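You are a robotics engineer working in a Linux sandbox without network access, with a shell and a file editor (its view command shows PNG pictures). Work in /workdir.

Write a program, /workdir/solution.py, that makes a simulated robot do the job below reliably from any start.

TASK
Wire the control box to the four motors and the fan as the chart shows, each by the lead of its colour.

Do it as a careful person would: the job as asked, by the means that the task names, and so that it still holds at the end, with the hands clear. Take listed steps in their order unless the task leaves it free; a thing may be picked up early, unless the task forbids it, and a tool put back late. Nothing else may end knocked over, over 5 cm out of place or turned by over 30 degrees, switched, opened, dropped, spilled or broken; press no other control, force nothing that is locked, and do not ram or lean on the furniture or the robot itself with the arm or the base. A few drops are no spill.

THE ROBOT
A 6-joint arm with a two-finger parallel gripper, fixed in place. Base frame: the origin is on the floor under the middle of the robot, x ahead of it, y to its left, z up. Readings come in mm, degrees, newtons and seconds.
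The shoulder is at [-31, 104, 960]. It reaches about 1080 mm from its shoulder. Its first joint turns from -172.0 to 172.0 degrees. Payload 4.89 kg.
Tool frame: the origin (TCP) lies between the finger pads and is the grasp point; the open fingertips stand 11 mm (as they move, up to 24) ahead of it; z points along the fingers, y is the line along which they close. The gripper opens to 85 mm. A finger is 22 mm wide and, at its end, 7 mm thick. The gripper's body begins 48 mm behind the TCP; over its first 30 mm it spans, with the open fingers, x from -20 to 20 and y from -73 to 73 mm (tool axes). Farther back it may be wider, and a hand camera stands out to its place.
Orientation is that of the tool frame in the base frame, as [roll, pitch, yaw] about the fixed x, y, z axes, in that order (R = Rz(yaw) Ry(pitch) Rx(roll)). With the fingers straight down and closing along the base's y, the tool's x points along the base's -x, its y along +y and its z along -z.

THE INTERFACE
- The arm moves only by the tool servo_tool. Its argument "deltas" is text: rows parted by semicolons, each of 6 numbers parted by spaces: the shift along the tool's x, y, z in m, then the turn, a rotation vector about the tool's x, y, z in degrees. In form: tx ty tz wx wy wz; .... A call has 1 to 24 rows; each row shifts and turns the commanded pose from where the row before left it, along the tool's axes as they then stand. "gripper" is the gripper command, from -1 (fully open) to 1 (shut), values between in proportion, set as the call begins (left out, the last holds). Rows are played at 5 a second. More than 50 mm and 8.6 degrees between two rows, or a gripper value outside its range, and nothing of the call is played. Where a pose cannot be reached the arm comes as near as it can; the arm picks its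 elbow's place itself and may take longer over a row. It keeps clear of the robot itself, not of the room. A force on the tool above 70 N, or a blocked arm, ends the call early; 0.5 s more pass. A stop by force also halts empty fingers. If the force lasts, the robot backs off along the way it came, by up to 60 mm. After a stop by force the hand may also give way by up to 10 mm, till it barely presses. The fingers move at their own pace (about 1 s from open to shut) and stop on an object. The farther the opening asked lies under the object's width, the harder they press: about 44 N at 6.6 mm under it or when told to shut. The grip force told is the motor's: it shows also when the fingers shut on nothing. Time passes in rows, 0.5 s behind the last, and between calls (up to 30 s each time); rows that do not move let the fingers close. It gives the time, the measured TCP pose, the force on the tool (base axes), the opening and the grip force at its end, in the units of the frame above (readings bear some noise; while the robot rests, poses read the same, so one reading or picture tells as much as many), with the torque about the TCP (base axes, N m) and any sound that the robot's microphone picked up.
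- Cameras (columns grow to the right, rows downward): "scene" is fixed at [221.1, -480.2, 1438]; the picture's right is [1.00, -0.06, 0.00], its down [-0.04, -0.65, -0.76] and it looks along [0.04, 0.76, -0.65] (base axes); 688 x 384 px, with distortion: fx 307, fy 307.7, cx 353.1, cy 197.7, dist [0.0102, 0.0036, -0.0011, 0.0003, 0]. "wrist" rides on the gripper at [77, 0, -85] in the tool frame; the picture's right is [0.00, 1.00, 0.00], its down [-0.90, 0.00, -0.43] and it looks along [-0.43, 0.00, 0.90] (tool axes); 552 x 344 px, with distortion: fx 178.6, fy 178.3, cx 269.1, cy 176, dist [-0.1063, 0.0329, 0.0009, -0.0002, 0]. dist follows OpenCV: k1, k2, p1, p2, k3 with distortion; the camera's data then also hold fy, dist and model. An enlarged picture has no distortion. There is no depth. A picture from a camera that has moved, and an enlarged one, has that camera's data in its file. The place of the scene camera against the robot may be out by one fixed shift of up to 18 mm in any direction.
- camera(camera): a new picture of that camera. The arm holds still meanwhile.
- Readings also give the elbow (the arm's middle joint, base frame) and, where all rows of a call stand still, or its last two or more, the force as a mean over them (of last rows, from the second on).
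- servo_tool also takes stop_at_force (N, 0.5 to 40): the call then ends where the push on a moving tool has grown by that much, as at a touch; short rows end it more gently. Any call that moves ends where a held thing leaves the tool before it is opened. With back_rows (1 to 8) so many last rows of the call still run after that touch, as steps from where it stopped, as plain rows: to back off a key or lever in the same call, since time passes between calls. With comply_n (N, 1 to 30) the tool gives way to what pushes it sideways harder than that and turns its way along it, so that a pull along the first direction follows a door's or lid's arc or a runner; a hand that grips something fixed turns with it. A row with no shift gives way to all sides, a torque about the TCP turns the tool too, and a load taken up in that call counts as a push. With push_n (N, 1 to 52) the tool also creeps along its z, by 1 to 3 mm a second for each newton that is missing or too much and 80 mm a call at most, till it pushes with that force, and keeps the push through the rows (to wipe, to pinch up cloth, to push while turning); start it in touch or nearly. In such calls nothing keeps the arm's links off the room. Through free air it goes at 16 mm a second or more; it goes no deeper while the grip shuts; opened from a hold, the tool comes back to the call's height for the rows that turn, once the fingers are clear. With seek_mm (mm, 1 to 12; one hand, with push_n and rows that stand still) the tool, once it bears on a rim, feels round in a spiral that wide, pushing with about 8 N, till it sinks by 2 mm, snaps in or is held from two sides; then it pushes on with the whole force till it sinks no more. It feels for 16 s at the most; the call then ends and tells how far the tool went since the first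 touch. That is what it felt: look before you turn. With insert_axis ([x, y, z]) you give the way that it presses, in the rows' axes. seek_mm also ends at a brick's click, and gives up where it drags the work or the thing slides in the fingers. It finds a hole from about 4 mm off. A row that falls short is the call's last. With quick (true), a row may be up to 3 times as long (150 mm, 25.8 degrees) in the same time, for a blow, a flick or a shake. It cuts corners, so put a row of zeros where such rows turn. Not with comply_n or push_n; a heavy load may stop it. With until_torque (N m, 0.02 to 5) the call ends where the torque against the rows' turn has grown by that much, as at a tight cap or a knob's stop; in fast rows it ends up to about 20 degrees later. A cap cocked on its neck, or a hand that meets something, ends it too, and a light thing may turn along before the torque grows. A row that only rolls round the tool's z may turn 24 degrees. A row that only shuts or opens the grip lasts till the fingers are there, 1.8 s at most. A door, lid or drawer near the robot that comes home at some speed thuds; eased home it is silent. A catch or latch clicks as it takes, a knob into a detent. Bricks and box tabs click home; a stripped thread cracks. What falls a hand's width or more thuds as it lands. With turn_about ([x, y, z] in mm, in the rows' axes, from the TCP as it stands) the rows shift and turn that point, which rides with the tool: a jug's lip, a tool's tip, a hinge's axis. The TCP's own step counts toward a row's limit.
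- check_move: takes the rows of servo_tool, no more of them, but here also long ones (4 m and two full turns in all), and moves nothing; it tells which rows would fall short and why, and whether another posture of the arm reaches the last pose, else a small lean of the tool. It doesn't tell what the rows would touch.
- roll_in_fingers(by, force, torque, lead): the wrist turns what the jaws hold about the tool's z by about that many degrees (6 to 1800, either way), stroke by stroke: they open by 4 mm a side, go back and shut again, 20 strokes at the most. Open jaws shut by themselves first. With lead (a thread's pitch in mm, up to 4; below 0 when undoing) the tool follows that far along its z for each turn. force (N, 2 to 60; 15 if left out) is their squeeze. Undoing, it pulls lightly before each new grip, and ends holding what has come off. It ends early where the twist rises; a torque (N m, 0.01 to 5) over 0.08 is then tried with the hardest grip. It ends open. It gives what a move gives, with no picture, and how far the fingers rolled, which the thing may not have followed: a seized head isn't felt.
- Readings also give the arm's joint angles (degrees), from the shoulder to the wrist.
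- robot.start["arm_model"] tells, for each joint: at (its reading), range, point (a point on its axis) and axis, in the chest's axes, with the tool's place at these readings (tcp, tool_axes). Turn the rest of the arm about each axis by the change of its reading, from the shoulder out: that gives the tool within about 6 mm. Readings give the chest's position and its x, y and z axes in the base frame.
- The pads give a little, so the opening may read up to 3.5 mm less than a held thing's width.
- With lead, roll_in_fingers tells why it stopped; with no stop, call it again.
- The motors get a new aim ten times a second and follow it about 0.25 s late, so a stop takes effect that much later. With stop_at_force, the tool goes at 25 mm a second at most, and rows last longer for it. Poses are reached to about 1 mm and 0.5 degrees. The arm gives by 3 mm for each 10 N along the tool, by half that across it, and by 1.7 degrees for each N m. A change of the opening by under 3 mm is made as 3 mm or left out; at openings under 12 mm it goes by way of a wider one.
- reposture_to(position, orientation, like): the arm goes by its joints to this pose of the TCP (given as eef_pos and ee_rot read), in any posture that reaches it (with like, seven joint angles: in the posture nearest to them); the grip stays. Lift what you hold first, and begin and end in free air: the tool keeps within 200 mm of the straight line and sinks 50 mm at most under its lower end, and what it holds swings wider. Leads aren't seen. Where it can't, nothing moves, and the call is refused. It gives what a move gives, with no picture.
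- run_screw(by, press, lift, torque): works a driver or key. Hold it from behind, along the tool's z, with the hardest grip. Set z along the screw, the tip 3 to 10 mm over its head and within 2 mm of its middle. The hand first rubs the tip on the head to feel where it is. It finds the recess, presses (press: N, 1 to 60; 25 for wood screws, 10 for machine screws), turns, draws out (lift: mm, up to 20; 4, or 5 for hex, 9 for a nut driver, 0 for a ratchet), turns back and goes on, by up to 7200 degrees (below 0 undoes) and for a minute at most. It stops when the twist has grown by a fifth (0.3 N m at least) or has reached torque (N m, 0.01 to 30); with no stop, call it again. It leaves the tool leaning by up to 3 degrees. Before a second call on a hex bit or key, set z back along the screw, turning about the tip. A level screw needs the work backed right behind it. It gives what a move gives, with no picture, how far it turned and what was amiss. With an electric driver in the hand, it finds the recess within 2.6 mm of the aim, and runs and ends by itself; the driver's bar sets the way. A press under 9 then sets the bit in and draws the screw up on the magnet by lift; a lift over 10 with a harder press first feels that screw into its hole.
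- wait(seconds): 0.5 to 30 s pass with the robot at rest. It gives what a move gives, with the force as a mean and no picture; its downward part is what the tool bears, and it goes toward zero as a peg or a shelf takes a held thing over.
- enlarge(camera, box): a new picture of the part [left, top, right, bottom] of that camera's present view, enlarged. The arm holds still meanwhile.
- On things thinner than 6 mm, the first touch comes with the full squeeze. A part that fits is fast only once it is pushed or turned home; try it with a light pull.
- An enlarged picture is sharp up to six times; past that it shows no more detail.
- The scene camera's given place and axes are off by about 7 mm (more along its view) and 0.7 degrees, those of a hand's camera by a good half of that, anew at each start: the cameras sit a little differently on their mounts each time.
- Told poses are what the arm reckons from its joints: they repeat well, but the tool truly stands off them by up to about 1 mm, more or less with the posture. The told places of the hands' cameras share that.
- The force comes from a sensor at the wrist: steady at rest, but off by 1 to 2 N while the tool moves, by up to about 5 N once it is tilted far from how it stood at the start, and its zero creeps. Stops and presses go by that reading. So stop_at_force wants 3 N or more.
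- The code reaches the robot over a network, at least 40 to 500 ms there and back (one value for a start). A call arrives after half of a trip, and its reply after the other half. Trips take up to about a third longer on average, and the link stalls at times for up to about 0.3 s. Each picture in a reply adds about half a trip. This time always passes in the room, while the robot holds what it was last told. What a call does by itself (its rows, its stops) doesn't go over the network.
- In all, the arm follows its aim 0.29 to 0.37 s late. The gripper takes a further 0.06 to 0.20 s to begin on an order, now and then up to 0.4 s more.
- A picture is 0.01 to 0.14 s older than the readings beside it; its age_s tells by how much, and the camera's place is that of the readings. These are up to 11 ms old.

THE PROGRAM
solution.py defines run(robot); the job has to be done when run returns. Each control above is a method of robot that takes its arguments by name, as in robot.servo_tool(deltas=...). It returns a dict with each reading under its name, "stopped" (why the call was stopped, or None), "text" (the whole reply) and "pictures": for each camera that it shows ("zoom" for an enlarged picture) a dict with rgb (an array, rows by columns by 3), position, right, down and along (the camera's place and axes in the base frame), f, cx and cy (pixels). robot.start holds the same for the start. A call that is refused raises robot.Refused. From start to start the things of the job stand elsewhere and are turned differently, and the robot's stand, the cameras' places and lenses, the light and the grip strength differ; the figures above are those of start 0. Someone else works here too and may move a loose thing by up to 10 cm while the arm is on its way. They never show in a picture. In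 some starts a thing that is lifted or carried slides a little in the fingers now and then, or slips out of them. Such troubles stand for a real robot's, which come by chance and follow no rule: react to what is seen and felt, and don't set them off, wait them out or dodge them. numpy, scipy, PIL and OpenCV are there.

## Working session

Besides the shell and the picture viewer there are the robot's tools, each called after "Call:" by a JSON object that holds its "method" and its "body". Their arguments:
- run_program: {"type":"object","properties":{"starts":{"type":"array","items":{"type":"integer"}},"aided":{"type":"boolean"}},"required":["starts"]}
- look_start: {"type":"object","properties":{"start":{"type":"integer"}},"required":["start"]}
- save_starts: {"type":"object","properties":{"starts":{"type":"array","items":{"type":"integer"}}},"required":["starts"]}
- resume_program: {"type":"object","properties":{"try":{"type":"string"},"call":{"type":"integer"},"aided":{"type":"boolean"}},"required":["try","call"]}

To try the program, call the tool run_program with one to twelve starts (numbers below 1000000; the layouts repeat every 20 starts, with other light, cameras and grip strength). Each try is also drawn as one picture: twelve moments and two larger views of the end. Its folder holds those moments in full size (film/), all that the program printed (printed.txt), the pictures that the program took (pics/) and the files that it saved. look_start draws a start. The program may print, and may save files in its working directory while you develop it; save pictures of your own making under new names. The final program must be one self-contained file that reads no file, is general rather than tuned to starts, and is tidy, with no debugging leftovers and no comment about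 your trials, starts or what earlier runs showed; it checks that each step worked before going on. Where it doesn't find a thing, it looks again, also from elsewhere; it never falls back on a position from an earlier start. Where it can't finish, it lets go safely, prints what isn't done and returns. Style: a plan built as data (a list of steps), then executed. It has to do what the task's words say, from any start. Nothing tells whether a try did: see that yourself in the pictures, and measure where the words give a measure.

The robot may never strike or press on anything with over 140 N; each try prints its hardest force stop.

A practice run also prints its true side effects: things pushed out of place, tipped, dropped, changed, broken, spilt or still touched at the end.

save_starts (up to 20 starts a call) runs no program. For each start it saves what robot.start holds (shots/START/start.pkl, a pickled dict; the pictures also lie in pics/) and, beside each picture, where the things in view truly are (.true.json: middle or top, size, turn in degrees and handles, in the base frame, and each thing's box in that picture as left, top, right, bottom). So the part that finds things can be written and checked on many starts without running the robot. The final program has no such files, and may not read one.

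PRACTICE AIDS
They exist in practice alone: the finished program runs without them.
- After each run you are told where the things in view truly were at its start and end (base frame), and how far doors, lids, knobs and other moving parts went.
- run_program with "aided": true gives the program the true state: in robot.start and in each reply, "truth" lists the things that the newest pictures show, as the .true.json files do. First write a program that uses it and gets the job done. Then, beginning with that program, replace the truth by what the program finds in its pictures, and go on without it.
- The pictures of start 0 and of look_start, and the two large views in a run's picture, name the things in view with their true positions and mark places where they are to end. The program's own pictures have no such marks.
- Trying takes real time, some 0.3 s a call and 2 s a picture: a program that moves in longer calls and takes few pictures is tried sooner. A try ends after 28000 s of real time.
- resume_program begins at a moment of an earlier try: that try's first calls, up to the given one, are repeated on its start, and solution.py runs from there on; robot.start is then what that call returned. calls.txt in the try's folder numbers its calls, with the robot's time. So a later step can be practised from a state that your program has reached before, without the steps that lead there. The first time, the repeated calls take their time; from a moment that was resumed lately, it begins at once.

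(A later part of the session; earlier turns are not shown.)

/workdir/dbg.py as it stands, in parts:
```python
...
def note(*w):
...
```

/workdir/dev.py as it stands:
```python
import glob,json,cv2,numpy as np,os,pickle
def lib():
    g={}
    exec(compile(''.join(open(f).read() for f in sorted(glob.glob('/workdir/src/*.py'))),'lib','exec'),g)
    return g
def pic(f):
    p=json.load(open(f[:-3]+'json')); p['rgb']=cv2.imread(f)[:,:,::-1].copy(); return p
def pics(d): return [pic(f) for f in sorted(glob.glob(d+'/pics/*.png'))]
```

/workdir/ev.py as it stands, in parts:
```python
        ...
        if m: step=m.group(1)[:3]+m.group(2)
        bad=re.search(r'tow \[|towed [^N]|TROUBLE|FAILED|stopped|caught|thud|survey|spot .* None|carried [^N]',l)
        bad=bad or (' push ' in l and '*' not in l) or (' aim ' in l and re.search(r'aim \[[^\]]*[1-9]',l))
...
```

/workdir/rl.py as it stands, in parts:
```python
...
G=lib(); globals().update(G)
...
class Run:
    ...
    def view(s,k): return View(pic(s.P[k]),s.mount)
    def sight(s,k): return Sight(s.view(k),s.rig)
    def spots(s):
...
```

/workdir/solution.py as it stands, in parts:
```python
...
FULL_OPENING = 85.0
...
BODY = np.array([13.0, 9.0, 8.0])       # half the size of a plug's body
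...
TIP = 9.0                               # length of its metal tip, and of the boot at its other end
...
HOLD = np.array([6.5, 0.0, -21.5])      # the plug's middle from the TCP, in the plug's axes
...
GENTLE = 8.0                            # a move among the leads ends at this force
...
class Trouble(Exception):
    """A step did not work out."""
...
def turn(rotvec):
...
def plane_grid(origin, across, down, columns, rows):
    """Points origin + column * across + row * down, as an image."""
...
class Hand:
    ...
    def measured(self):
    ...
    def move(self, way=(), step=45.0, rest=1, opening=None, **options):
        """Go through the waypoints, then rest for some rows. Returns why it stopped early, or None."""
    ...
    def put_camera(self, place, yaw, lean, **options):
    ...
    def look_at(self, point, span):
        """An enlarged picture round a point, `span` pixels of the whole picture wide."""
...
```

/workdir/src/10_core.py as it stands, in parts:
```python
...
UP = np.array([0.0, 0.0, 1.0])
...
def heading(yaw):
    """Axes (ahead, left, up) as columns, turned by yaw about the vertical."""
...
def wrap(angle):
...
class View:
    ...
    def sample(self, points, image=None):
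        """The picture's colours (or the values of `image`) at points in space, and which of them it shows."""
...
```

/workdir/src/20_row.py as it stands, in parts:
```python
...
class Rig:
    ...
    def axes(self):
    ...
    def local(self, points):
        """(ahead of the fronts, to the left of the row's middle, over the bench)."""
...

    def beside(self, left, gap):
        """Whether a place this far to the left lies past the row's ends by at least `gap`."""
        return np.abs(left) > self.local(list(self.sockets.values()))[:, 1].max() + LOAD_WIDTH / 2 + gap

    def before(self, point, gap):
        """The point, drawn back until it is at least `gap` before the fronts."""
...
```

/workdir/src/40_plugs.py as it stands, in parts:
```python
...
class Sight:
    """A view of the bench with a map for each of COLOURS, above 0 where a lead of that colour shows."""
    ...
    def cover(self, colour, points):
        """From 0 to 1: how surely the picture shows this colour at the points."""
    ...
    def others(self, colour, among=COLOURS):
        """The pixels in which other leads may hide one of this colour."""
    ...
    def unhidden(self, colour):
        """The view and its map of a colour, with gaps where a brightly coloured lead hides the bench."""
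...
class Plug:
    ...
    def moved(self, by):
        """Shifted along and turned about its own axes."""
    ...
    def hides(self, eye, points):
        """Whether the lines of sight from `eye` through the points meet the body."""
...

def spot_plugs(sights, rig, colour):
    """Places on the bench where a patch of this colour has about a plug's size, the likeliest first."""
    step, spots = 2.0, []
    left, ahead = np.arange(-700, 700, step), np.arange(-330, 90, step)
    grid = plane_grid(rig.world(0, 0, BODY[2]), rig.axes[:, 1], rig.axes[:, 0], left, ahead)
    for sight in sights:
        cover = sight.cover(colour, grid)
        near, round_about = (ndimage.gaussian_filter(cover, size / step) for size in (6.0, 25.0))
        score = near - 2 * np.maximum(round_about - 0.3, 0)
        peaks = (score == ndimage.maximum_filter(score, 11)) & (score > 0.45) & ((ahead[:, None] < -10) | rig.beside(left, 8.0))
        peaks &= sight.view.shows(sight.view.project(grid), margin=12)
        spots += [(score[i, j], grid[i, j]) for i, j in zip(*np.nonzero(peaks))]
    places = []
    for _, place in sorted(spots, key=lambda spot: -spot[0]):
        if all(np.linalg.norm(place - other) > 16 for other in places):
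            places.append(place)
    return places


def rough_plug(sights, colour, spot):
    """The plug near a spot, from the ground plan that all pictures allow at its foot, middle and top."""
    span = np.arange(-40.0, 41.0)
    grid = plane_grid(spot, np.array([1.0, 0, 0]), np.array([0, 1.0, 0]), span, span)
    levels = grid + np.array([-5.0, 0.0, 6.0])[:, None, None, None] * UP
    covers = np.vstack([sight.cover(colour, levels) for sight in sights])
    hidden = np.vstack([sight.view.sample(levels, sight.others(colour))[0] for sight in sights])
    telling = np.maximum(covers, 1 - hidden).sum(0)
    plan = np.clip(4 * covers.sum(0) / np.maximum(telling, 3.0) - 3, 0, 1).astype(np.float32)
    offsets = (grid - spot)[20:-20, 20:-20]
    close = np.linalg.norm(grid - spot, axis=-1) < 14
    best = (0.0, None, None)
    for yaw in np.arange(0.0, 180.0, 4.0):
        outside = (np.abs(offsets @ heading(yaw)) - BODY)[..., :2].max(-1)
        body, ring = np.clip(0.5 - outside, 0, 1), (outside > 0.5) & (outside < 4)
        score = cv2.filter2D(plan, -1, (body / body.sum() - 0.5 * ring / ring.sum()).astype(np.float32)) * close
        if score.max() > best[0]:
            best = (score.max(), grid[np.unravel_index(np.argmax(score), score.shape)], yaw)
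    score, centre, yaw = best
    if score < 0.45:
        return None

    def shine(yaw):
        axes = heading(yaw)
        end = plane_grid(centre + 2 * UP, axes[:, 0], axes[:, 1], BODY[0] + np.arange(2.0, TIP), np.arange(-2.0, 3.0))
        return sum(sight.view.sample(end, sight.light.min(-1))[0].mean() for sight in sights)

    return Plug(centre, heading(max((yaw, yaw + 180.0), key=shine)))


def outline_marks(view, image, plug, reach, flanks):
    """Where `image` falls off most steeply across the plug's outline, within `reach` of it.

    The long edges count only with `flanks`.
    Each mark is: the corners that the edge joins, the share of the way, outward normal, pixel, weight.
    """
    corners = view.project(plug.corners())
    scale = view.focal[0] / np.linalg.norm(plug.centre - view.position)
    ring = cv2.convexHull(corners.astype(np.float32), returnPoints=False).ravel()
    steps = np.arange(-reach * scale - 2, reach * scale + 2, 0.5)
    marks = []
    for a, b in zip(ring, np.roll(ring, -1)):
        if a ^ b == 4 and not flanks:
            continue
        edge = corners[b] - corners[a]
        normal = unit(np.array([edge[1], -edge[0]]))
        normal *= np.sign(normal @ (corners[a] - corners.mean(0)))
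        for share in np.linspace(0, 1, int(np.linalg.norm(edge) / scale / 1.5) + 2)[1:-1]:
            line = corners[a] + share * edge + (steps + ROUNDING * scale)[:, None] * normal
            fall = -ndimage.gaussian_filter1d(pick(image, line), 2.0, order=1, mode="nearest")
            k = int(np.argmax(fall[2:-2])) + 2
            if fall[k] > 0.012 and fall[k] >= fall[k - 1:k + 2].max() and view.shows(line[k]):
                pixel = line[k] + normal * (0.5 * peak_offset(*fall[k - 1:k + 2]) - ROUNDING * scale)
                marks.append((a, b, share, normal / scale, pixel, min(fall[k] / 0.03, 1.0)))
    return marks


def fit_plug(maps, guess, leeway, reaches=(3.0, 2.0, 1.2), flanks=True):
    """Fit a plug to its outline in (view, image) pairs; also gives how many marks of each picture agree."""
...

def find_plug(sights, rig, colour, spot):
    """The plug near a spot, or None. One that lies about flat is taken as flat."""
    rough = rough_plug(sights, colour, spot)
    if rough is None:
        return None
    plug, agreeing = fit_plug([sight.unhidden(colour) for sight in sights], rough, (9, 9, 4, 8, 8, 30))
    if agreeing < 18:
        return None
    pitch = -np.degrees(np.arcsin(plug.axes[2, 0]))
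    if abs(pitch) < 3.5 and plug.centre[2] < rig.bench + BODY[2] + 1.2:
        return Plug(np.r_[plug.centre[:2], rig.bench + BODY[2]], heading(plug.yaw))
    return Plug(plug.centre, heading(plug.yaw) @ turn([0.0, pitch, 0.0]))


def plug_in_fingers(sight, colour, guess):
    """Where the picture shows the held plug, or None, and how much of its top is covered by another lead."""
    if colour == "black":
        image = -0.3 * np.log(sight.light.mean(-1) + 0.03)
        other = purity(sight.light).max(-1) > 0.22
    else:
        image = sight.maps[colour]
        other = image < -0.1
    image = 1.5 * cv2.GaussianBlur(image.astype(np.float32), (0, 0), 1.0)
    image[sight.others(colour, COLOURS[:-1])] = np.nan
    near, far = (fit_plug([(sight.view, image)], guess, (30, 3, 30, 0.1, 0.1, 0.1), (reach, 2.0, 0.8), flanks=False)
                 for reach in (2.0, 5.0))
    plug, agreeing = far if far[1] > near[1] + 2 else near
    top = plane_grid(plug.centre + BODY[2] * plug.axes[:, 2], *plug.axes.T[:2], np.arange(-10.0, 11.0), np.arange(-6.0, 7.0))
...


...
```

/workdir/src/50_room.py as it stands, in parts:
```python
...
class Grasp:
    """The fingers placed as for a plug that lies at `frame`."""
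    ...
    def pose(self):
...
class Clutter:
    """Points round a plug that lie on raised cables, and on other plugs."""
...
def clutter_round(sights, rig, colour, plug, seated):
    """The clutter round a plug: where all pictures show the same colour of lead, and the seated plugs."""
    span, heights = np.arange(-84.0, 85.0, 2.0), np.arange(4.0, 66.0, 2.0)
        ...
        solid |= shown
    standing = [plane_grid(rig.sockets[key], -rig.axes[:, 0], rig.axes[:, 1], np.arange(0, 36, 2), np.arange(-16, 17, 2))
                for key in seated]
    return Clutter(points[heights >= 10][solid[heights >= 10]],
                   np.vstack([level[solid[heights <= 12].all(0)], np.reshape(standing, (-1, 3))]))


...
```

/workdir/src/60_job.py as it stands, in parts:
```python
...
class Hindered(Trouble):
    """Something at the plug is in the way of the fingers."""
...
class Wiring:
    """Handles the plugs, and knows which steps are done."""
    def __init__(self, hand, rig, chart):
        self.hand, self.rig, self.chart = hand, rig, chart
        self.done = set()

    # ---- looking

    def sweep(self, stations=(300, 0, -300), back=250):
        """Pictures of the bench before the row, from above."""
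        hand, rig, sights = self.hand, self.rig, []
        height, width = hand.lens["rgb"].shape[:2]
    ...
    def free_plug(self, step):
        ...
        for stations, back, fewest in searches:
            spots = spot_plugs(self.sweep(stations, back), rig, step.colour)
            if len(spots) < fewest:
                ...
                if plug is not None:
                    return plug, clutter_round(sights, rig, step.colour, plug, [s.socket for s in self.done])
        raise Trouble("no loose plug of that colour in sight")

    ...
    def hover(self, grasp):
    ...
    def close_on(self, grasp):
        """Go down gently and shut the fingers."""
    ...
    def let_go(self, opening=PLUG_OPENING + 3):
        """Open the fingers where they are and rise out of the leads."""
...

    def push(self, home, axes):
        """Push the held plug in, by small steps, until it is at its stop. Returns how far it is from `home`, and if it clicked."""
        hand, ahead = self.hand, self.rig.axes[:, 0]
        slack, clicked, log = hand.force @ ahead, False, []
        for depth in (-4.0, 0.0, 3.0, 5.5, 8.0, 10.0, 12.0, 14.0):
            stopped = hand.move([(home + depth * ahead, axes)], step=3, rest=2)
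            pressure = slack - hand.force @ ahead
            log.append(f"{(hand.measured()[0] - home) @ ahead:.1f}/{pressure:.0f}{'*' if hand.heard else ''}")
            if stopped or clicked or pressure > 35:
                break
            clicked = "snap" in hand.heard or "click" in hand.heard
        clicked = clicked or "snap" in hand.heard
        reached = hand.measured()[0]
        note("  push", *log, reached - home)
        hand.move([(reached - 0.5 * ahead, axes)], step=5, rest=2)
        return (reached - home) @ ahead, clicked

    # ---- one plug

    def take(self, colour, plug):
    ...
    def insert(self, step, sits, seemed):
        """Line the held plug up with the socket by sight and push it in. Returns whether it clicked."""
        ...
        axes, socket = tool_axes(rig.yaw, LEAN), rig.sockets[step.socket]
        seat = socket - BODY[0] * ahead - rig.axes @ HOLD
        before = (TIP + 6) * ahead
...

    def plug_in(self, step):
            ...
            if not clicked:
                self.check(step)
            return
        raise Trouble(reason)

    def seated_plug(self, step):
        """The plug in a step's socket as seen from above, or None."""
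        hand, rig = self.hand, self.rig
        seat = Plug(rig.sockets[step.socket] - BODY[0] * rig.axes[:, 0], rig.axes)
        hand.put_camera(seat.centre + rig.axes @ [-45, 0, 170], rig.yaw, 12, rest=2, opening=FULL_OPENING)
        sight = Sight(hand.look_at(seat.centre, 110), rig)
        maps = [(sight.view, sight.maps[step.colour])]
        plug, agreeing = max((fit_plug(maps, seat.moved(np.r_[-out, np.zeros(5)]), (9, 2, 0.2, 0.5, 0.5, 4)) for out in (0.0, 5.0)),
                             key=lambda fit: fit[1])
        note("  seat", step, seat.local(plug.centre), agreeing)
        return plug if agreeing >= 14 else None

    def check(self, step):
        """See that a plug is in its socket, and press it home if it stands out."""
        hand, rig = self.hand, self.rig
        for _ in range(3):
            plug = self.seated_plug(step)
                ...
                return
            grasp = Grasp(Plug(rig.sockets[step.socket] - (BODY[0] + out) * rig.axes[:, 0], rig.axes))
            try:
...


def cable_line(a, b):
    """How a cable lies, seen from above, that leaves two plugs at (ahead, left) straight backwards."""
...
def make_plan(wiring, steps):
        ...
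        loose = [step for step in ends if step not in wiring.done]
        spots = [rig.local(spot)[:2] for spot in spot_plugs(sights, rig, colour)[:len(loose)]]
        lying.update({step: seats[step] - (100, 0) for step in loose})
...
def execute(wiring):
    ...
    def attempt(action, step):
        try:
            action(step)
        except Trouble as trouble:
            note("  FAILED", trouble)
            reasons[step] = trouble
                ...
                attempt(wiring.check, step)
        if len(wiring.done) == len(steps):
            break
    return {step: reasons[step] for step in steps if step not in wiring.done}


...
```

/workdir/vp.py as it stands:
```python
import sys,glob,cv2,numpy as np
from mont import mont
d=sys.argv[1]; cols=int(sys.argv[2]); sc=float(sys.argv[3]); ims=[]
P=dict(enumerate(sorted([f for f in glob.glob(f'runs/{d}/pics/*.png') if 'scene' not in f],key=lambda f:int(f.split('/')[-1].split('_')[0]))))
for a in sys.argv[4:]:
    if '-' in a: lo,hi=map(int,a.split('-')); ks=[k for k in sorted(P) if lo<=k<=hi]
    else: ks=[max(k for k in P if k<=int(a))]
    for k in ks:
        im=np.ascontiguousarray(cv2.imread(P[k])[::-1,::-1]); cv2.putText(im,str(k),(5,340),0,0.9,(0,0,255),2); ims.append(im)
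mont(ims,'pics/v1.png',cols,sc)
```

```bash
cd /workdir && python - <<'E'
s=open('src/60_job.py').read()
a=s.index('    def push(self'); b=s.index('    # ---- one plug')
s=s[:a]+'''    def push(self, home, axes):
        """Push the held plug on until it goes no farther. Returns how far it is past `home`, and if it clicked."""
        hand, ahead = self.hand, self.rig.axes[:, 0]
        slack, clicked, depth = hand.force @ ahead, False, -np.inf
        log = []  # DEBUG
        for aim in (-4.0, 0.0, *np.arange(3.0, 20.0, 2.5)):
            stopped = hand.move([(home + aim * ahead, axes)], step=3, rest=2)
            pressure = slack - hand.force @ ahead
            last, depth = depth, (hand.measured()[0] - home) @ ahead
            clicked = clicked or "snap" in hand.heard or "click" in hand.heard
            log.append(f"{depth:.1f}/{pressure:.0f}{'*' if hand.heard else ''}")  # DEBUG
            at_stop = depth - last < 0.35 and (clicked or depth < 1.0 - TIP)
            if stopped or at_stop or pressure > (32 if depth > -2 else 45):
                break
        note("  push", *log, hand.measured()[0] - home)
        hand.move([(hand.measured()[0] - 0.5 * ahead, axes)], step=5, rest=2)
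        return depth, clicked

'''+s[b:]
a=s.index('    def seated_plug'); b=s.index('    def check')
s=s[:a]+'''    def seated_plug(self, step):
        """The plug in a step's socket as seen from above, or None."""
        hand, rig = self.hand, self.rig
        seat = rig.seat(step.socket)
        guesses = [seat.moved(np.r_[-out, np.zeros(5)]) for out in (0.0, 5.0)]
        for aside in (0, 45, -45):
            hand.put_camera(seat.centre + rig.axes @ [-45, aside, 170], rig.yaw, 12, rest=2, opening=FULL_OPENING)
            maps = [Sight(hand.look_at(seat.centre, 110), rig).unhidden(step.colour)]
            fits = [fit_plug(maps, guess, (9, 2, 0.2, 0.5, 0.5, 4)) for guess in guesses]
            plug, agreeing = max(fits, key=lambda fit: fit[1])
            note("  seat", step, seat.local(plug.centre), agreeing)
            if agreeing >= 22:
                return plug
        return None

'''+s[b:]
s=s.replace("spots = spot_plugs(self.sweep(stations, back), rig, step.colour)","spots = spot_plugs(self.sweep(stations, back), rig, step.colour, self.seated)")
s=s.replace("spot_plugs(sights, rig, colour)[:len(loose)]","spot_plugs(sights, rig, colour, wiring.seated)[:len(loose)]")
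s=s.replace("clutter_round(sights, rig, step.colour, plug, [s.socket for s in self.done])","clutter_round(sights, rig, step.colour, plug, self.seated)")
s=s.replace('''        self.done = set()

''','''        self.done = set()

    @property
    def seated(self):
        return [self.rig.seat(step.socket) for step in self.done]

''',1)
s=s.replace("seat = socket - BODY[0] * ahead - rig.axes @ HOLD","seat = Grasp(rig.seat(step.socket)).pose[0]")
s=s.replace("grasp = Grasp(Plug(rig.sockets[step.socket] - (BODY[0] + out) * rig.axes[:, 0], rig.axes))","grasp = Grasp(rig.seat(step.socket).moved(np.r_[-out, np.zeros(5)]))")
open('src/60_job.py','w').write(s)

s=open('src/20_row.py').read()
s=s.replace('''    def beside(self''','''    def seat(self, socket):
        """A plug that is home in this socket."""
        return Plug(self.sockets[socket] - BODY[0] * self.axes[:, 0], self.axes)

    def beside(self''',1)
open('src/20_row.py','w').write(s)

s=open('src/40_plugs.py').read()
s=s.replace("def spot_plugs(sights, rig, colour):","def spot_plugs(sights, rig, colour, seated):")
s=s.replace('''        spots += [(score[i, j], grid[i, j]) for i, j in zip(*np.nonzero(peaks))]
''','''        spots += [(value, place) for value, place in zip(score[peaks], grid[peaks])
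                  if not any(plug.hides(sight.view.position, place) for plug in seated)]
''')
open('src/40_plugs.py','w').write(s)

s=open('src/50_room.py').read()
s=s.replace('''    standing = [plane_grid(rig.sockets[key], -rig.axes[:, 0], rig.axes[:, 1], np.arange(0, 36, 2), np.arange(-16, 17, 2))
                for key in seated]
''','''    standing = [plane_grid(other.centre, *other.axes.T[:2], np.arange(-21, 14, 2), np.arange(-16, 17, 2)) for other in seated]
''')
open('src/50_room.py','w').write(s)
E
cat > stress.py <<'E'

_carry=Wiring.carry; _rng=np.random.default_rng(); _seen=set()
def _drop(s,position,axes):
    key=round(position[1]/22)
    if not any(abs(position[1]-k)<15 for k in _seen):
        _seen.add(position[1])
        if _rng.random()<0.6:
            h=s.hand; above=position+s.rig.axes@[-8,0,26]; lifted=np.r_[h.position[:2],above[2]]; f=_rng.random()
            clear=s.rig.before(lifted,60); R=Rotation.from_matrix(h.axes.T@axes).as_rotvec(degrees=True)
            h.move([(lifted,h.axes),(clear,h.axes),(clear+f*(above-clear),h.axes@turn(f*R))],step=22,stop_at_force=GENTLE)
            h.move(rest=4,opening=24); h.move(rest=3,opening=0); note('  INJECTED drop',s.rig.local(h.position),h.width)
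            raise Trouble('injected')
    _carry(s,position,axes)
Wiring.carry=_drop
E
cat src/*.py dbg.py stress.py > solution.py; sed -i "s/|survey|/|survey|INJECTED|/" ev.py; python - <<'E'
import sys; sys.path.insert(0,'/workdir')
from rl import *
r=Run('019_start55'); rig=r.rig
seated=[rig.seat(('load','X'))]
S=[r.sight(j) for j in (81,82,83)]
print([rig.local(p) for p in spot_plugs(S,rig,'red',[])],[rig.local(p) for p in spot_plugs(S,rig,'red',seated)])
E
```

```text
[array([ 16., 350.,   8.]), array([-54., 244.,   8.])] [array([-54., 244.,   8.])]
```

Call:
{"method": "run_program", "body": {"starts": [100,106,113,118], "aided": true}}

```text
start 100: the program ran to its end; ended at 1354 s after 886 calls; force stops 0; side effects: none; picture: runs/020_start100/film.png
truly, at the start (base frame, mm): red lead middle [534.0, 335.0, 743.0]; red plug middle [631.0, 396.0, 748.0], turned -78.0 degrees; red plug middle [650.0, 322.0, 748.0], turned -76.0 degrees; green lead middle [494.0, 224.0, 743.0]; green plug middle [605.0, 257.0, 748.0], turned -90.0 degrees; green plug middle [601.0, 184.0, 748.0], turned -95.0 degrees; blue lead middle [547.0, 38.0, 743.0]; blue plug middle [647.0, 97.0, 748.0], turned -79.0 degrees; blue plug middle [662.0, 23.0, 748.0], turned -79.0 degrees; yellow lead middle [457.0, -132.0, 743.0]; yellow plug middle [554.0, -69.0, 748.0], turned -77.0 degrees; yellow plug middle [572.0, -143.0, 748.0], turned -77.0 degrees; black lead middle [552.0, -217.0, 743.0]; black plug middle [655.0, -163.0, 748.0], turned -81.0 degrees; black plug middle [666.0, -238.0, 748.0], turned -81.0 degrees
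truly, at the end (base frame, mm): red lead middle [601.0, 242.0, 760.0]; red plug middle [697.0, 360.0, 776.0], turned -90.0 degrees; red plug middle [697.0, 124.0, 776.0], turned -90.0 degrees; green lead middle [590.0, 216.0, 755.0]; green plug middle [697.0, 265.0, 776.0], turned -90.0 degrees; green plug middle [697.0, 169.0, 775.0], turned -90.0 degrees; blue lead middle [594.0, -9.0, 756.0]; blue plug middle [697.0, 80.0, 776.0], turned -90.0 degrees; blue plug middle [697.0, -100.0, 776.0], turned -90.0 degrees; yellow lead middle [594.0, -95.0, 756.0]; yellow plug middle [697.0, -8.0, 776.0], turned -89.0 degrees; yellow plug middle [696.0, -185.0, 776.0], turned -88.0 degrees; black lead middle [575.0, -210.0, 756.0]; black plug middle [646.0, -87.0, 776.0], turned -49.0 degrees; black plug middle [697.0, -270.0, 776.0], turned -90.0 degrees
  TROUBLE injected
  TROUBLE injected
  TROUBLE injected
  TROUBLE injected
  FAILED no loose plug of that colour in sight
  TROUBLE injected
  TROUBLE injected
  TROUBLE injected
  TROUBLE injected
  FAILED no loose plug of that colour in sight
  FAILED no loose plug of that colour in sight
Not done: black lead into the FAN socket of the box (no loose plug of that colour in sight).

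start 106: the program ran to its end; ended at 1137 s after 643 calls; force stops 0; side effects: none; picture: runs/020_start106/film.png
truly, at the start (base frame, mm): red lead middle [590.0, 521.0, 743.0]; red plug middle [704.0, 502.0, 748.0], turned -119.0 degrees; red plug middle [668.0, 435.0, 748.0], turned -119.0 degrees; green lead middle [506.0, 164.0, 743.0]; green plug middle [617.0, 199.0, 748.0], turned -92.0 degrees; green plug middle [614.0, 123.0, 748.0], turned -92.0 degrees; blue lead middle [577.0, 145.0, 744.0]; blue plug middle [695.0, 147.0, 748.0], turned -111.0 degrees; blue plug middle [668.0, 76.0, 748.0], turned -111.0 degrees; yellow lead middle [571.0, -68.0, 743.0]; yellow plug middle [687.0, -67.0, 748.0], turned -109.0 degrees; yellow plug middle [663.0, -139.0, 748.0], turned -109.0 degrees; black lead middle [503.0, -182.0, 743.0]; black plug middle [618.0, -194.0, 748.0], turned -115.0 degrees; black plug middle [586.0, -263.0, 748.0], turned -115.0 degrees
truly, at the end (base frame, mm): red lead middle [651.0, 291.0, 761.0]; red plug middle [747.0, 410.0, 776.0], turned -90.0 degrees; red plug middle [747.0, 174.0, 776.0], turned -90.0 degrees; green lead middle [640.0, 264.0, 756.0]; green plug middle [747.0, 315.0, 776.0], turned -90.0 degrees; green plug middle [747.0, 219.0, 776.0], turned -92.0 degrees; blue lead middle [644.0, 38.0, 757.0]; blue plug middle [747.0, 130.0, 776.0], turned -90.0 degrees; blue plug middle [747.0, -50.0, 776.0], turned -90.0 degrees; yellow lead middle [644.0, -45.0, 756.0]; yellow plug middle [747.0, 42.0, 776.0], turned -89.0 degrees; yellow plug middle [747.0, -135.0, 776.0], turned -90.0 degrees; black lead middle [671.0, -67.0, 766.0]; black plug middle [747.0, 86.0, 776.0], turned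 -89.0 degrees; black plug middle [747.0, -220.0, 776.0], turned -90.0 degrees
  TROUBLE injected
  TROUBLE injected
  TROUBLE injected
  TROUBLE injected
  TROUBLE injected
  TROUBLE injected
  TROUBLE injected

start 113: the program ran to its end; ended at 1213 s after 634 calls; force stops 0; side effects: none; picture: runs/020_start113/film.png
truly, at the start (base frame, mm): red lead middle [509.0, 278.0, 741.0]; red plug middle [622.0, 303.0, 748.0], turned -97.0 degrees; red plug middle [614.0, 228.0, 748.0], turned -97.0 degrees; green lead middle [624.0, 168.0, 743.0]; green plug middle [734.0, 205.0, 748.0], turned -90.0 degrees; green plug middle [733.0, 129.0, 748.0], turned -90.0 degrees; blue lead middle [629.0, 12.0, 743.0]; blue plug middle [724.0, 79.0, 748.0], turned -74.0 degrees; blue plug middle [745.0, 6.0, 748.0], turned -74.0 degrees; yellow lead middle [616.0, -119.0, 743.0]; yellow plug middle [707.0, -47.0, 748.0], turned -70.0 degrees; yellow plug middle [732.0, -118.0, 748.0], turned -70.0 degrees; black lead middle [589.0, -293.0, 743.0]; black plug middle [664.0, -204.0, 748.0], turned -59.0 degrees; black plug middle [702.0, -270.0, 748.0], turned -59.0 degrees
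truly, at the end (base frame, mm): red lead middle [701.0, 239.0, 759.0]; red plug middle [797.0, 360.0, 776.0], turned -89.0 degrees; red plug middle [797.0, 124.0, 776.0], turned -91.0 degrees; green lead middle [690.0, 223.0, 757.0]; green plug middle [797.0, 265.0, 776.0], turned -90.0 degrees; green plug middle [797.0, 168.0, 776.0], turned -90.0 degrees; blue lead middle [694.0, -10.0, 757.0]; blue plug middle [797.0, 80.0, 776.0], turned -90.0 degrees; blue plug middle [797.0, -100.0, 776.0], turned -90.0 degrees; yellow lead middle [694.0, -96.0, 756.0]; yellow plug middle [797.0, -8.0, 776.0], turned -90.0 degrees; yellow plug middle [797.0, -185.0, 776.0], turned -90.0 degrees; black lead middle [722.0, -117.0, 766.0]; black plug middle [797.0, 36.0, 777.0], turned -90.0 degrees; black plug middle [797.0, -270.0, 776.0], turned -91.0 degrees
  TROUBLE injected
  TROUBLE injected
  TROUBLE injected
  TROUBLE injected
  TROUBLE injected
  TROUBLE injected
  TROUBLE injected

start 118: the program ran to its end; ended at 1048 s after 543 calls; force stops 0; side effects: none; picture: runs/020_start118/film.png
truly, at the start (base frame, mm): red lead middle [498.0, 271.0, 743.0]; red plug middle [604.0, 318.0, 748.0], turned -85.0 degrees; red plug middle [610.0, 242.0, 748.0], turned -85.0 degrees; green lead middle [598.0, 71.0, 743.0]; green plug middle [705.0, 116.0, 748.0], turned -86.0 degrees; green plug middle [710.0, 40.0, 748.0], turned -86.0 degrees; blue lead middle [562.0, -133.0, 743.0]; blue plug middle [650.0, -61.0, 748.0], turned -68.0 degrees; blue plug middle [679.0, -131.0, 748.0], turned -72.0 degrees; yellow lead middle [534.0, -224.0, 744.0]; yellow plug middle [639.0, -165.0, 748.0], turned -77.0 degrees; yellow plug middle [645.0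, -252.0, 748.0], turned -83.0 degrees; black lead middle [596.0, -251.0, 744.0]; black plug middle [712.0, -260.0, 748.0], turned -111.0 degrees; black plug middle [680.0, -329.0, 748.0], turned -115.0 degrees
truly, at the end (base frame, mm): red lead middle [651.0, 142.0, 761.0]; red plug middle [747.0, 260.0, 776.0], turned -90.0 degrees; red plug middle [747.0, 24.0, 776.0], turned -91.0 degrees; green lead middle [640.0, 119.0, 756.0]; green plug middle [747.0, 165.0, 776.0], turned -90.0 degrees; green plug middle [747.0, 68.0, 776.0], turned -90.0 degrees; blue lead middle [644.0, -112.0, 755.0]; blue plug middle [746.0, -20.0, 775.0], turned -89.0 degrees; blue plug middle [747.0, -200.0, 776.0], turned -90.0 degrees; yellow lead middle [657.0, -220.0, 760.0]; yellow plug middle [747.0, -108.0, 776.0], turned -90.0 degrees; yellow plug middle [747.0, -285.0, 776.0], turned -90.0 degrees; black lead middle [672.0, -217.0, 762.0]; black plug middle [747.0, -64.0, 776.0], turned -89.0 degrees; black plug middle [747.0, -370.0, 776.0], turned -90.0 degrees
  TROUBLE injected
  TROUBLE injected
  TROUBLE injected
  TROUBLE injected
  TROUBLE injected
```

```bash
cd /workdir && python ev.py 020 | grep -v "TROUBLE injected" | cut -c1-110 | awk '!/spot.*None/ || c++<6'; grep -h " push " runs/020_start118/log.txt | head -6 | cut -c1-120
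```

```text
== runs/020_start100 879,327
   yell [59,28] INJECTED drop [ -54.4 -225.4 83.7] 0.0
   yell [74,34] tow [-32. 0. -2.5] 0 14.0 0 0 by [-40. -20. 0.] 0
   blul [165,61] tow [-8. 0. 0.] 0 25.0 0 0 by [-20. -0. 0.] 0
   blub [225,78] INJECTED drop [-54.7 40.8 83.5] 0.0
   blal [285,98] INJECTED drop [ -57.6 -288.2 83.8] 0.0
   blab [330,113] tow [ 0. -8. 0.] 0 41.0 92 92 by [-0. 30. 0.] 0
   blab [335,113] towed stopped in row 3: [ 2.3 -5.3 0.4]
   blab [350,119] tow [ 0. -8. 0.] 0 41.0 114 114 by [-40. -30. 0.] 0
   blab [380,127] INJECTED drop [ -69.6 -140.4 84. ] 0.0
   blab [395,133] spot [ -46. -146. 8.] None
   blab [401,136] spot [ -46. -116. 8.] None
   blab [415,143] spot [ -52. -158. 8.] None
   blab [421,146] spot [ -52. -130. 8.] None
   blab [435,153] spot [ -44. -158. 8.] None
   blab [441,156] spot [ -42. -106. 8.] None
   blab [441,156] FAILED no loose plug of that colour in sight
   grel [468,167] INJECTED drop [-99.4 213.2 83.9] 0.0
   greb [526,184] INJECTED drop [-52.4 125.3 83.5] 0.0
   redb [586,204] INJECTED drop [-49.3 138.2 84. ] 0.0
   redb [601,210] tow [-8. -0. 0.] 0 25.0 0 0 by [-20. 20. 0.] 0
   redl [661,227] INJECTED drop [-48.4 318.1 83.4] 18.0
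   blab [779,277] FAILED no loose plug of that colour in sight
   blab [861,318] FAILED no loose plug of that colour in sight
== runs/020_start106 636,207
   greb [92,37] INJECTED drop [-140.5 35.9 83. ] 0.0
   greb [123,46] push -6.4/6 -4.9/13 -2.9/18 -2.7/25 -2.6/32 -2.0/39 [-2. 0.2 1.4]
   yell [158,58] INJECTED drop [ -85.8 -231.2 83.9] 0.0
   yelb [213,75] INJECTED drop [-48. -72.5 84.1] 0.0
   blul [279,95] INJECTED drop [-94.4 -21.2 83.4] 0.0
   blub [328,110] tow [-8. 0. 0.] 0 25.0 62 62 by [-40. 20. 0.] 0
   blub [357,118] INJECTED drop [-45. 39.6 83.6] 0.0
   blab [486,159] INJECTED drop [-124.8 -226.3 83.8] 0.0
   blab [501,165] tow [-32. 0. -2.5] 0 14.0 0 0 by [ 0. -20. 0.] 0
   blal [563,182] INJECTED drop [ -43.2 -314.7 84.2] 0.0
   blal [578,188] tow [-31.4 0. -7. ] 0 14.0 1 1 by [-20. -20. 0.] 0
== runs/020_start113 627,207
   yell [61,29] INJECTED drop [ -63.2 -197.7 83.9] 0.0
   yelb [147,55] INJECTED drop [-80.3 -77.5 84.1] 0.0
   blub [208,75] INJECTED drop [-42.8 35.1 83.7] 0.0
   blub [223,81] tow [-8. -0. 0.] 0 25.0 0 0 by [-30. -0. 0.] 0
   redl [288,101] INJECTED drop [-110.2 290. 84.6] 0.0
   redb [345,118] INJECTED drop [-175.4 166.7 84.2] 0.0
   blab [439,147] INJECTED drop [-128.6 -202.6 83.7] 0.0
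   blab [454,153] tow [ 8. -0. 0.] 0 25.0 0 0 by [-0. 20. 0.] 0
   grel [523,173] INJECTED drop [-68.4 181.7 84. ] 0.0
   greb [569,188] tow [-0. 4. 0.] 0 33.0 76 76 by [-30. -20. 0.] 0
== runs/020_start118 536,178
   grel [59,28] INJECTED drop [-44.9 213.9 83.4] 0.0
   greb [116,45] INJECTED drop [-42.1 122.6 83.7] 0.0
   redl [209,75] aim [ 0.4 -0. 0.5] 0.2 [ 0.3 0.4 -0.1]
   blub [307,104] INJECTED drop [-110.1 -8.8 83.6] 0.0
   blab [367,124] INJECTED drop [ -59.6 -198.2 83.7] 0.0
   blal [459,153] INJECTED drop [ -77.5 -269.7 84.3] 0.0
   blal [474,159] tow [16. 0. 0.] 0 25.0 31 0 by [-10. -20. 0.] 0
[90,37]   push -6.8/7 -3.6/12 -0.0/11* 0.5/14 0.8/22 [0.8 0.2 0.1]
[145,54]   push -6.0/7 -3.9/12 0.5/9* 0.7/16 [0.7 0.3 0.4]
[182,66]   push -7.1/9 -4.3/16 -0.5/16* 0.3/16 0.4/25 [ 0.4 -0.   0.4]
[213,75]   push -5.6/8 -2.4/10 0.1/11* 0.1/21 [0.1 0.5 0.8]
[251,87]   push -5.9/9 -3.4/14 0.5/12* 0.5/18 [ 0.5  0.3 -0.1]
[282,96]   push -6.1/9 -3.7/15 0.4/12* 0.4/17 [ 0.4 -0.   0.3]
```

```bash
cd /workdir && grep -A14 "^\[11[0-9],4[3-4]\]   spot\|^\[92,37\]" runs/020_start106/log.txt | cut -c1-130 | head -16; python vp.py 020_start100 4 0.7 128-133; cp pics/v1.png pics/va.png; python vp.py 020_start106 4 0.7 42-47; python - <<'E'
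import cv2,numpy as np
cv2.imwrite('/workdir/pics/v1.png',np.vstack([cv2.imread('/workdir/pics/va.png'),cv2.imread('/workdir/pics/v1.png')]))
E
```

```text
[92,37]   INJECTED drop [-140.5   35.9   83. ] 0.0
[92,37]   TROUBLE injected
[107,43]   spot [-114.   30.    8.] (array([-115.3,   30.9,    8.1]), -50, 5)
[107,43]   clutter 0 True
[110,44]   hover [-0.2  0.  -0. ] 1.4 47.0
[112,44]   width 18.0
[113,45]   in fingers [ 3.4  0.6 -2.8] 0.0 18.0
[115,45]   carried None [-0.2 -1.  -0.1] 18.0
[116,46]   in fingers [ 3.4  0.4 -2.9] 0.0 18.0
[117,46]   aim [ 0. -0. -0.] -0.4 [-0.4 -0.  -0.6]
[123,46]   push -6.4/6 -4.9/13 -2.9/18 -2.7/25 -2.6/32 -2.0/39 [-2.   0.2  1.4]
[129,47]   seat green lead into the Y socket of the box [0.7 0.2 0. ] 50.0
[135,50] lying {'redb': array([-90., 340.]), 'redl': array([-54., 406.]), 'blul': array([-92., -16.]), 'blub': array([-56.,  54.])
[135,50] plan 2.19 ['yell', 'yelb', 'blul', 'blub', 'redb', 'redl', 'blab', 'blal']
[135,50] yellow lead into the FEED socket of the load
[147,56]   spot [ -96. -234.    8.] (array([ -96.9, -233.6,    8. ]), -18, 0)
```

View /workdir/pics/v1.png

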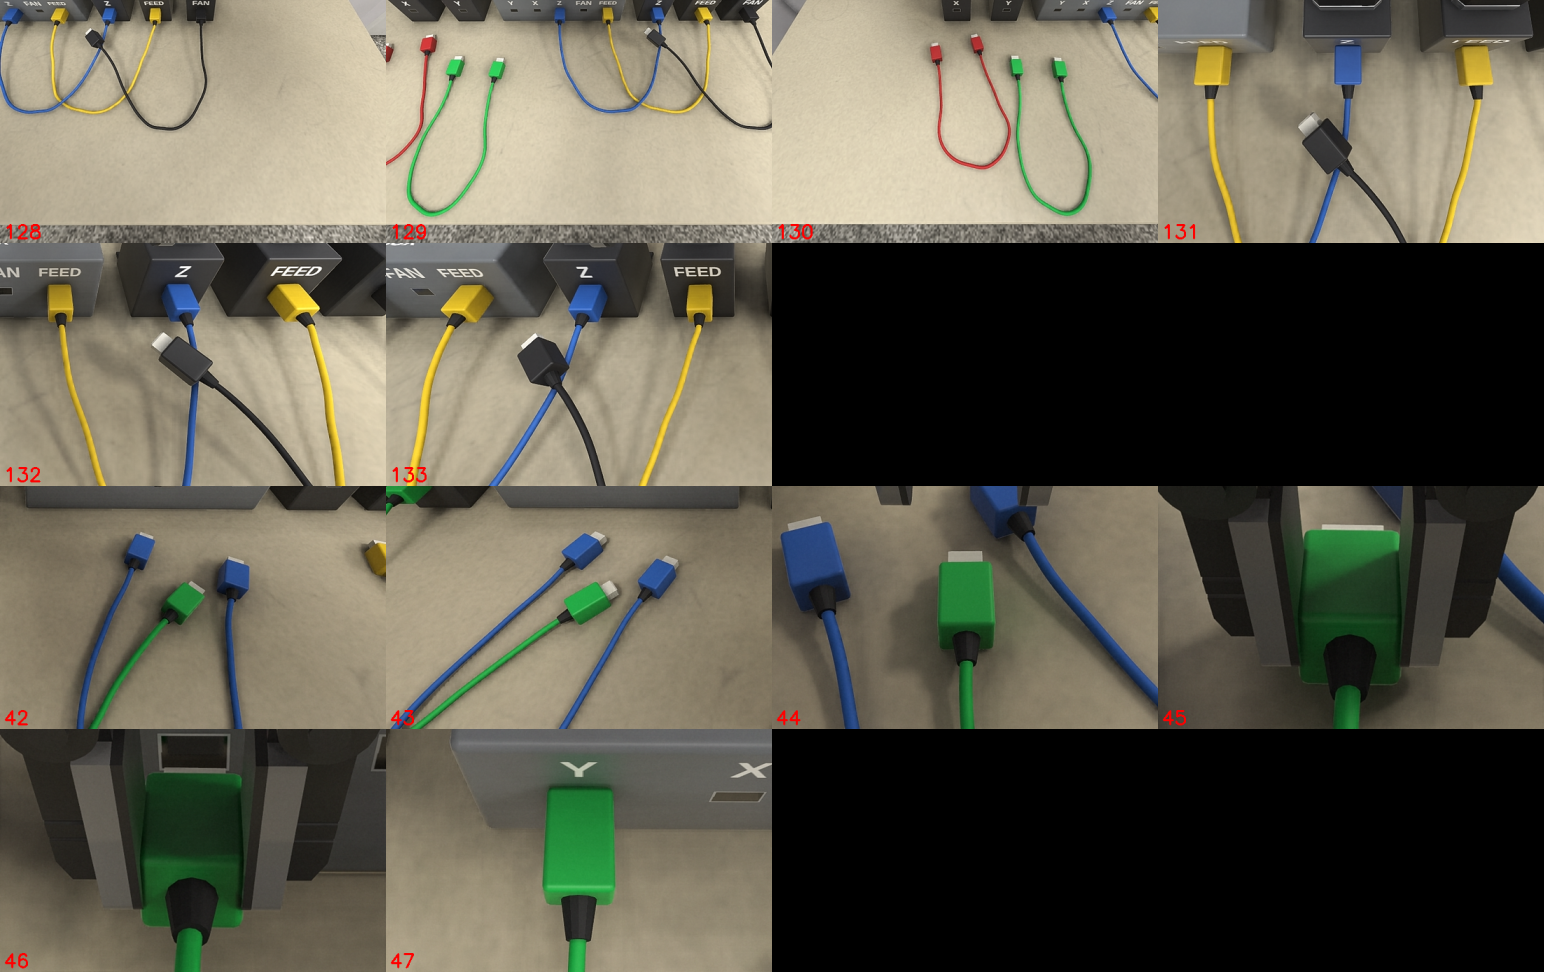

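```bash
cd /workdir && python - <<'E'
s=open('src/40_plugs.py').read()
a=s.index('def rough_plug'); b=s.index('def outline_marks')
s=s[:a]+'''def rough_plug(sights, colour, spot, radius):
    """The plug round a spot, from the ground plan that the pictures allow at its foot, middle and top, with a score."""
    span = np.arange(-radius - 26.0, radius + 27.0)
    grid = plane_grid(spot, np.array([1.0, 0, 0]), np.array([0, 1.0, 0]), span, span)
    levels = grid + np.array([-5.0, 0.0, 6.0])[:, None, None, None] * UP
    covers = np.vstack([sight.cover(colour, levels) for sight in sights])
    hidden = np.vstack([sight.view.sample(levels, sight.others(colour))[0] for sight in sights])
    telling = np.maximum(covers, 1 - hidden).sum(0)
    plan = np.clip(4 * covers.sum(0) / np.maximum(telling, 3.0) - 3, 0, 1).astype(np.float32)
    offsets = (grid - spot)[radius + 6:-radius - 6, radius + 6:-radius - 6]
    close = np.linalg.norm(grid - spot, axis=-1) < radius
    best = (0.0, spot, 0.0)
    for yaw in np.arange(0.0, 180.0, 4.0):
        outside = (np.abs(offsets @ heading(yaw)) - BODY)[..., :2].max(-1)
        body, ring = np.clip(0.5 - outside, 0, 1), (outside > 0.5) & (outside < 4)
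        score = cv2.filter2D(plan, -1, (body / body.sum() - 0.5 * ring / ring.sum()).astype(np.float32)) * close
        if score.max() > best[0]:
            best = (score.max(), grid[np.unravel_index(np.argmax(score), score.shape)], yaw)
    score, centre, yaw = best

    def shine(yaw):
        axes = heading(yaw)
        end = plane_grid(centre + 2 * UP, axes[:, 0], axes[:, 1], BODY[0] + np.arange(2.0, TIP), np.arange(-2.0, 3.0))
        return sum(sight.view.sample(end, sight.light.min(-1))[0].mean() for sight in sights)

    return Plug(centre, heading(max((yaw, yaw + 180.0), key=shine))), score


'''+s[b:]
a=s.index('def find_plug'); b=s.index('def plug_in_fingers')
s=s[:a]+'''def find_plug(sights, rig, colour, spot):
    """The loose plug near a spot, on the bench or on top of cables, or None."""
    guesses = [rough_plug(sights, colour, spot + rise * UP, 14 + rise) for rise in range(0, 41, 8)]
    for rough, score in guesses[:1] + sorted(guesses[1:], key=lambda guess: -guess[1]):
        if score < 0.45 or any(np.linalg.norm(rough.centre - rig.seat(key).centre) < 18 for key in rig.sockets):
            continue
        plug, agreeing = fit_plug([sight.unhidden(colour) for sight in sights], rough, (9, 9, 4, 8, 8, 30))
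        note("   rough", rig.local(rough.centre), round(score, 2), rig.local(plug.centre), round(agreeing))
        if agreeing < 22:
            continue
        lift = np.clip(plug.centre[2] - rig.bench - BODY[2], 0, BODY[0])
        if lift < 0.9:
            return Plug(np.r_[plug.centre[:2], rig.bench + BODY[2]], heading(plug.yaw))
        pitch = -np.degrees(np.arcsin(np.clip(plug.axes[2, 0], -lift / BODY[0], lift / BODY[0])))
        return Plug(plug.centre, heading(plug.yaw) @ turn([0.0, pitch, 0.0]))
    return None


'''+s[b:]
s=s.replace("np.arange(-330, 90, step)","np.arange(-330, 60, step)")
open('src/40_plugs.py','w').write(s)

s=open('src/50_room.py').read()
s=s.replace('''    return Clutter(points[heights >= 10][solid[heights >= 10]],
''','''    raised = heights >= plug.centre[2] - rig.bench + 1
    return Clutter(points[raised][solid[raised]],
''')
open('src/50_room.py','w').write(s)

s=open('src/60_job.py').read()
s=s.replace('''        for aim in (-4.0, 0.0, *np.arange(3.0, 20.0, 2.5)):
            stopped = hand.move([(home + aim * ahead, axes)], step=3, rest=2)
''','''        aims = np.r_[-4.0, 0.0, np.arange(3.0, 20.0, 2.5)]
        for aim in aims[aims > (hand.position - home) @ ahead]:
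            stopped = hand.move([(home + aim * ahead, axes)], step=3, rest=2)
''')
s=s.replace("[-45, aside, 170], rig.yaw, 12","[-48, aside, 188], rig.yaw, 12").replace("hand.look_at(seat.centre, 110)","hand.look_at(seat.centre, 100)")
s=s.replace("                self.check(step)\n","                self.check(step, in_doubt=True)\n")
a=s.index('    def check'); b=s.index('def cable_line')
s=s[:a]+'''    def press_home(self, step, out):
        """Grip a plug that stands `out` before its seat, and push. Returns how far it went."""
        hand, rig = self.hand, self.rig
        grasp = Grasp(rig.seat(step.socket).moved(np.r_[-out, np.zeros(5)]))
        try:
            self.hover(grasp)
            self.close_on(grasp)
            if abs(hand.width - 2 * BODY[1]) > 1.0:
                raise Hindered("the plug can't be gripped in its socket")
            return out + self.push(hand.measured()[0] + out * rig.axes[:, 0], hand.axes)[0]
        finally:
            self.let_go()

    def check(self, step, in_doubt=False):
        """See that a plug is in its socket; press it home if it stands out or didn't click."""
        for _ in range(3):
            plug = self.seated_plug(step)
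            if plug is None:
                self.done.discard(step)
                raise Trouble("the plug isn't in its socket")
            out = max(-BODY[0] - self.rig.local(plug.centre)[0], 0.0)
            if out < 0.8 and not in_doubt:
                return
            in_doubt = False
            if self.press_home(step, out) < 1.0 and out < 2.5:
                return
        raise Trouble("the plug doesn't go fully home")


'''+s[b:]
s=s.replace('''            action(step)
        except''','''            action(step)
            reasons.pop(step, None)
        except''')
s=s.replace('''        if len(wiring.done) == len(steps):
            break
    return {step: reasons[step] for step in steps if step not in wiring.done}
''','''        if not reasons:
            break
    return reasons
''')
open('src/60_job.py','w').write(s)
E
cat > t_occ.py <<'E'
from rl import *
N=[]; G['note']=lambda *w: N.append(w)
for d in sys.argv[1:]:
  r=Run(d); print(d); ag=[]
  for k,col,spot,res in r.spots():
    S=[r.sight(j) for j in (k-2,k-1,k)]; N.clear(); t0=time.time()
    f=find_plug(S,r.rig,col,spot); dt=time.time()-t0
    if f: ag.append(N[-1][-1])
    if res!='None' and f:
        v=[float(x) for x in re.findall(r'-?\d+\.?\d*',res)]
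        if np.abs(r.rig.local(f.centre)-v[:3]).max()<0.6 and abs(wrap(f.yaw-v[3]))<2 and abs(np.degrees(f.axes[2,0])-v[4])<2: continue
    if res=='None' and not f: continue
    print(' ',k,col,r.rig.local(spot)[:2],f and (r.rig.local(f.centre),round(f.yaw),round(np.degrees(f.axes[2,0]))),[n[2::2] for n in N],'was',res[7:])
  print('  agreeing',sorted(ag)[:5],round(dt,1))
E
python t_occ.py 020_start100 020_start106 020_start113 020_start118 016_start26 018_start35 | sed 's/np.float[0-9]*//g;s/array//g'
```

```text
020_start100
  133 black [ -46. -146.] (([ -63.7, -131.9,   36.4]), 41, 2) [((0.88), 44)] was 
  136 black [ -46. -116.] (([ -63.5, -131.9,   36.2]), 42, 4) [((0.86), 44)] was 
  143 black [ -52. -158.] (([ -63.4, -131.8,   36.4]), 41, 3) [((0.87), 44)] was 
  146 black [ -52. -130.] (([ -63.5, -131.8,   36.3]), 40, 2) [((0.88), 41)] was 
  153 black [ -44. -158.] (([ -63.6, -131.8,   36.5]), 40, 2) [((0.87), 43)] was 
  156 black [ -42. -106.] (([ -64. , -132. ,   36.6]), 45, 5) [((0.86), 32)] was 
  254 black [ -46. -146.] (([ -63.6, -131.9,   36.4]), 41, 2) [((0.88), 42)] was 
  257 black [ -46. -116.] (([ -62.3, -133.3,   34.6]), 42, 5) [((0.86), 22)] was 
  264 black [ -52. -158.] (([ -63.4, -131.9,   36.3]), 41, 3) [((0.88), 45)] was 
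  267 black [ -52. -130.] (([ -63.5, -131.9,   36.1]), 40, 2) [((0.88), 42)] was 
  274 black [ -44. -158.] (([ -63.6, -131.8,   36.3]), 41, 2) [((0.87), 44)] was 
  277 black [ -42. -106.] (([ -63.4, -132.6,   36. ]), 43, 5) [((0.85), 25)] was 
  295 black [ -46. -146.] (([ -63.5, -131.8,   36.1]), 41, 3) [((0.89), 44)] was 
  298 black [ -46. -116.] (([ -62.3, -133.3,   35.1]), 43, 8) [((0.86), 24)] was 
  305 black [ -52. -158.] (([ -63.5, -131.8,   36.1]), 41, 4) [((0.88), 43)] was 
  308 black [ -52. -130.] (([ -63.7, -131.8,   36.4]), 40, 2) [((0.88), 40)] was 
  315 black [ -44. -158.] (([ -63.6, -131.9,   36.6]), 40, 2) [((0.87), 40)] was 
  318 black [ -42. -106.] (([ -64.1, -132. ,   36.9]), 45, 5) [((0.85), 31)] was 
  agreeing [22, 24, 25, 31, 32] 0.8
020_start106
  43 green [-114.   30.] (([-115.3,   30.9,    8. ]), -50, 0) [((0.96), 47)] was [-115.3,   30.9,    8.1]), -50, 5)
  agreeing [39, 44, 46, 47, 47] 0.7
020_start113
  153 black [-114. -190.] (([-113. , -187.7,    9. ]), 46, -2) [((0.92), 51)] was [-113. , -187.7,    8. ]), 46, 0)
  159 black [-114. -168.] (([-114.1, -168. ,    9. ]), 47, -3) [((0.94), 51)] was [-114.1, -168. ,    8. ]), 47, 0)
  agreeing [38, 43, 43, 45, 46] 0.7
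020_start118
  110 blue [-96.  -4.] (([-96.1,  -1.8,   9.1]), 41, -5) [((0.94), 54)] was [-96.1,  -1.8,   9.1]), 41, -7)
  agreeing [46, 49, 49, 50, 50] 0.7
016_start26
  83 blue [-50. 126.] (([-52.7, 127. ,   8. ]), 29, 0) [((0.94), 44)] was 
  90 blue [-52. 124.] (([-52.9, 127. ,   9.4]), 29, -6) [((0.93), 43)] was 
  163 blue [-50. 126.] (([-52.8, 127. ,   8.9]), 29, -4) [((0.93), 42)] was 
  173 blue [-52. 124.] (([-52.9, 126.9,   8.9]), 29, -4) [((0.95), 41)] was 
  204 blue [-50. 126.] (([-53. , 126.8,   8.9]), 29, -4) [((0.94), 42)] was 
  211 blue [-52. 124.] (([-53. , 127.1,   9.2]), 29, -5) [((0.94), 40)] was 
  224 blue [-78. 108.] (([-52.9, 127. ,   9. ]), -151, 4) [((0.55), 41)] was 
  agreeing [40, 41, 41, 42, 42] 0.7
018_start35
  agreeing [46, 47, 51, 52, 52] 0.7
```

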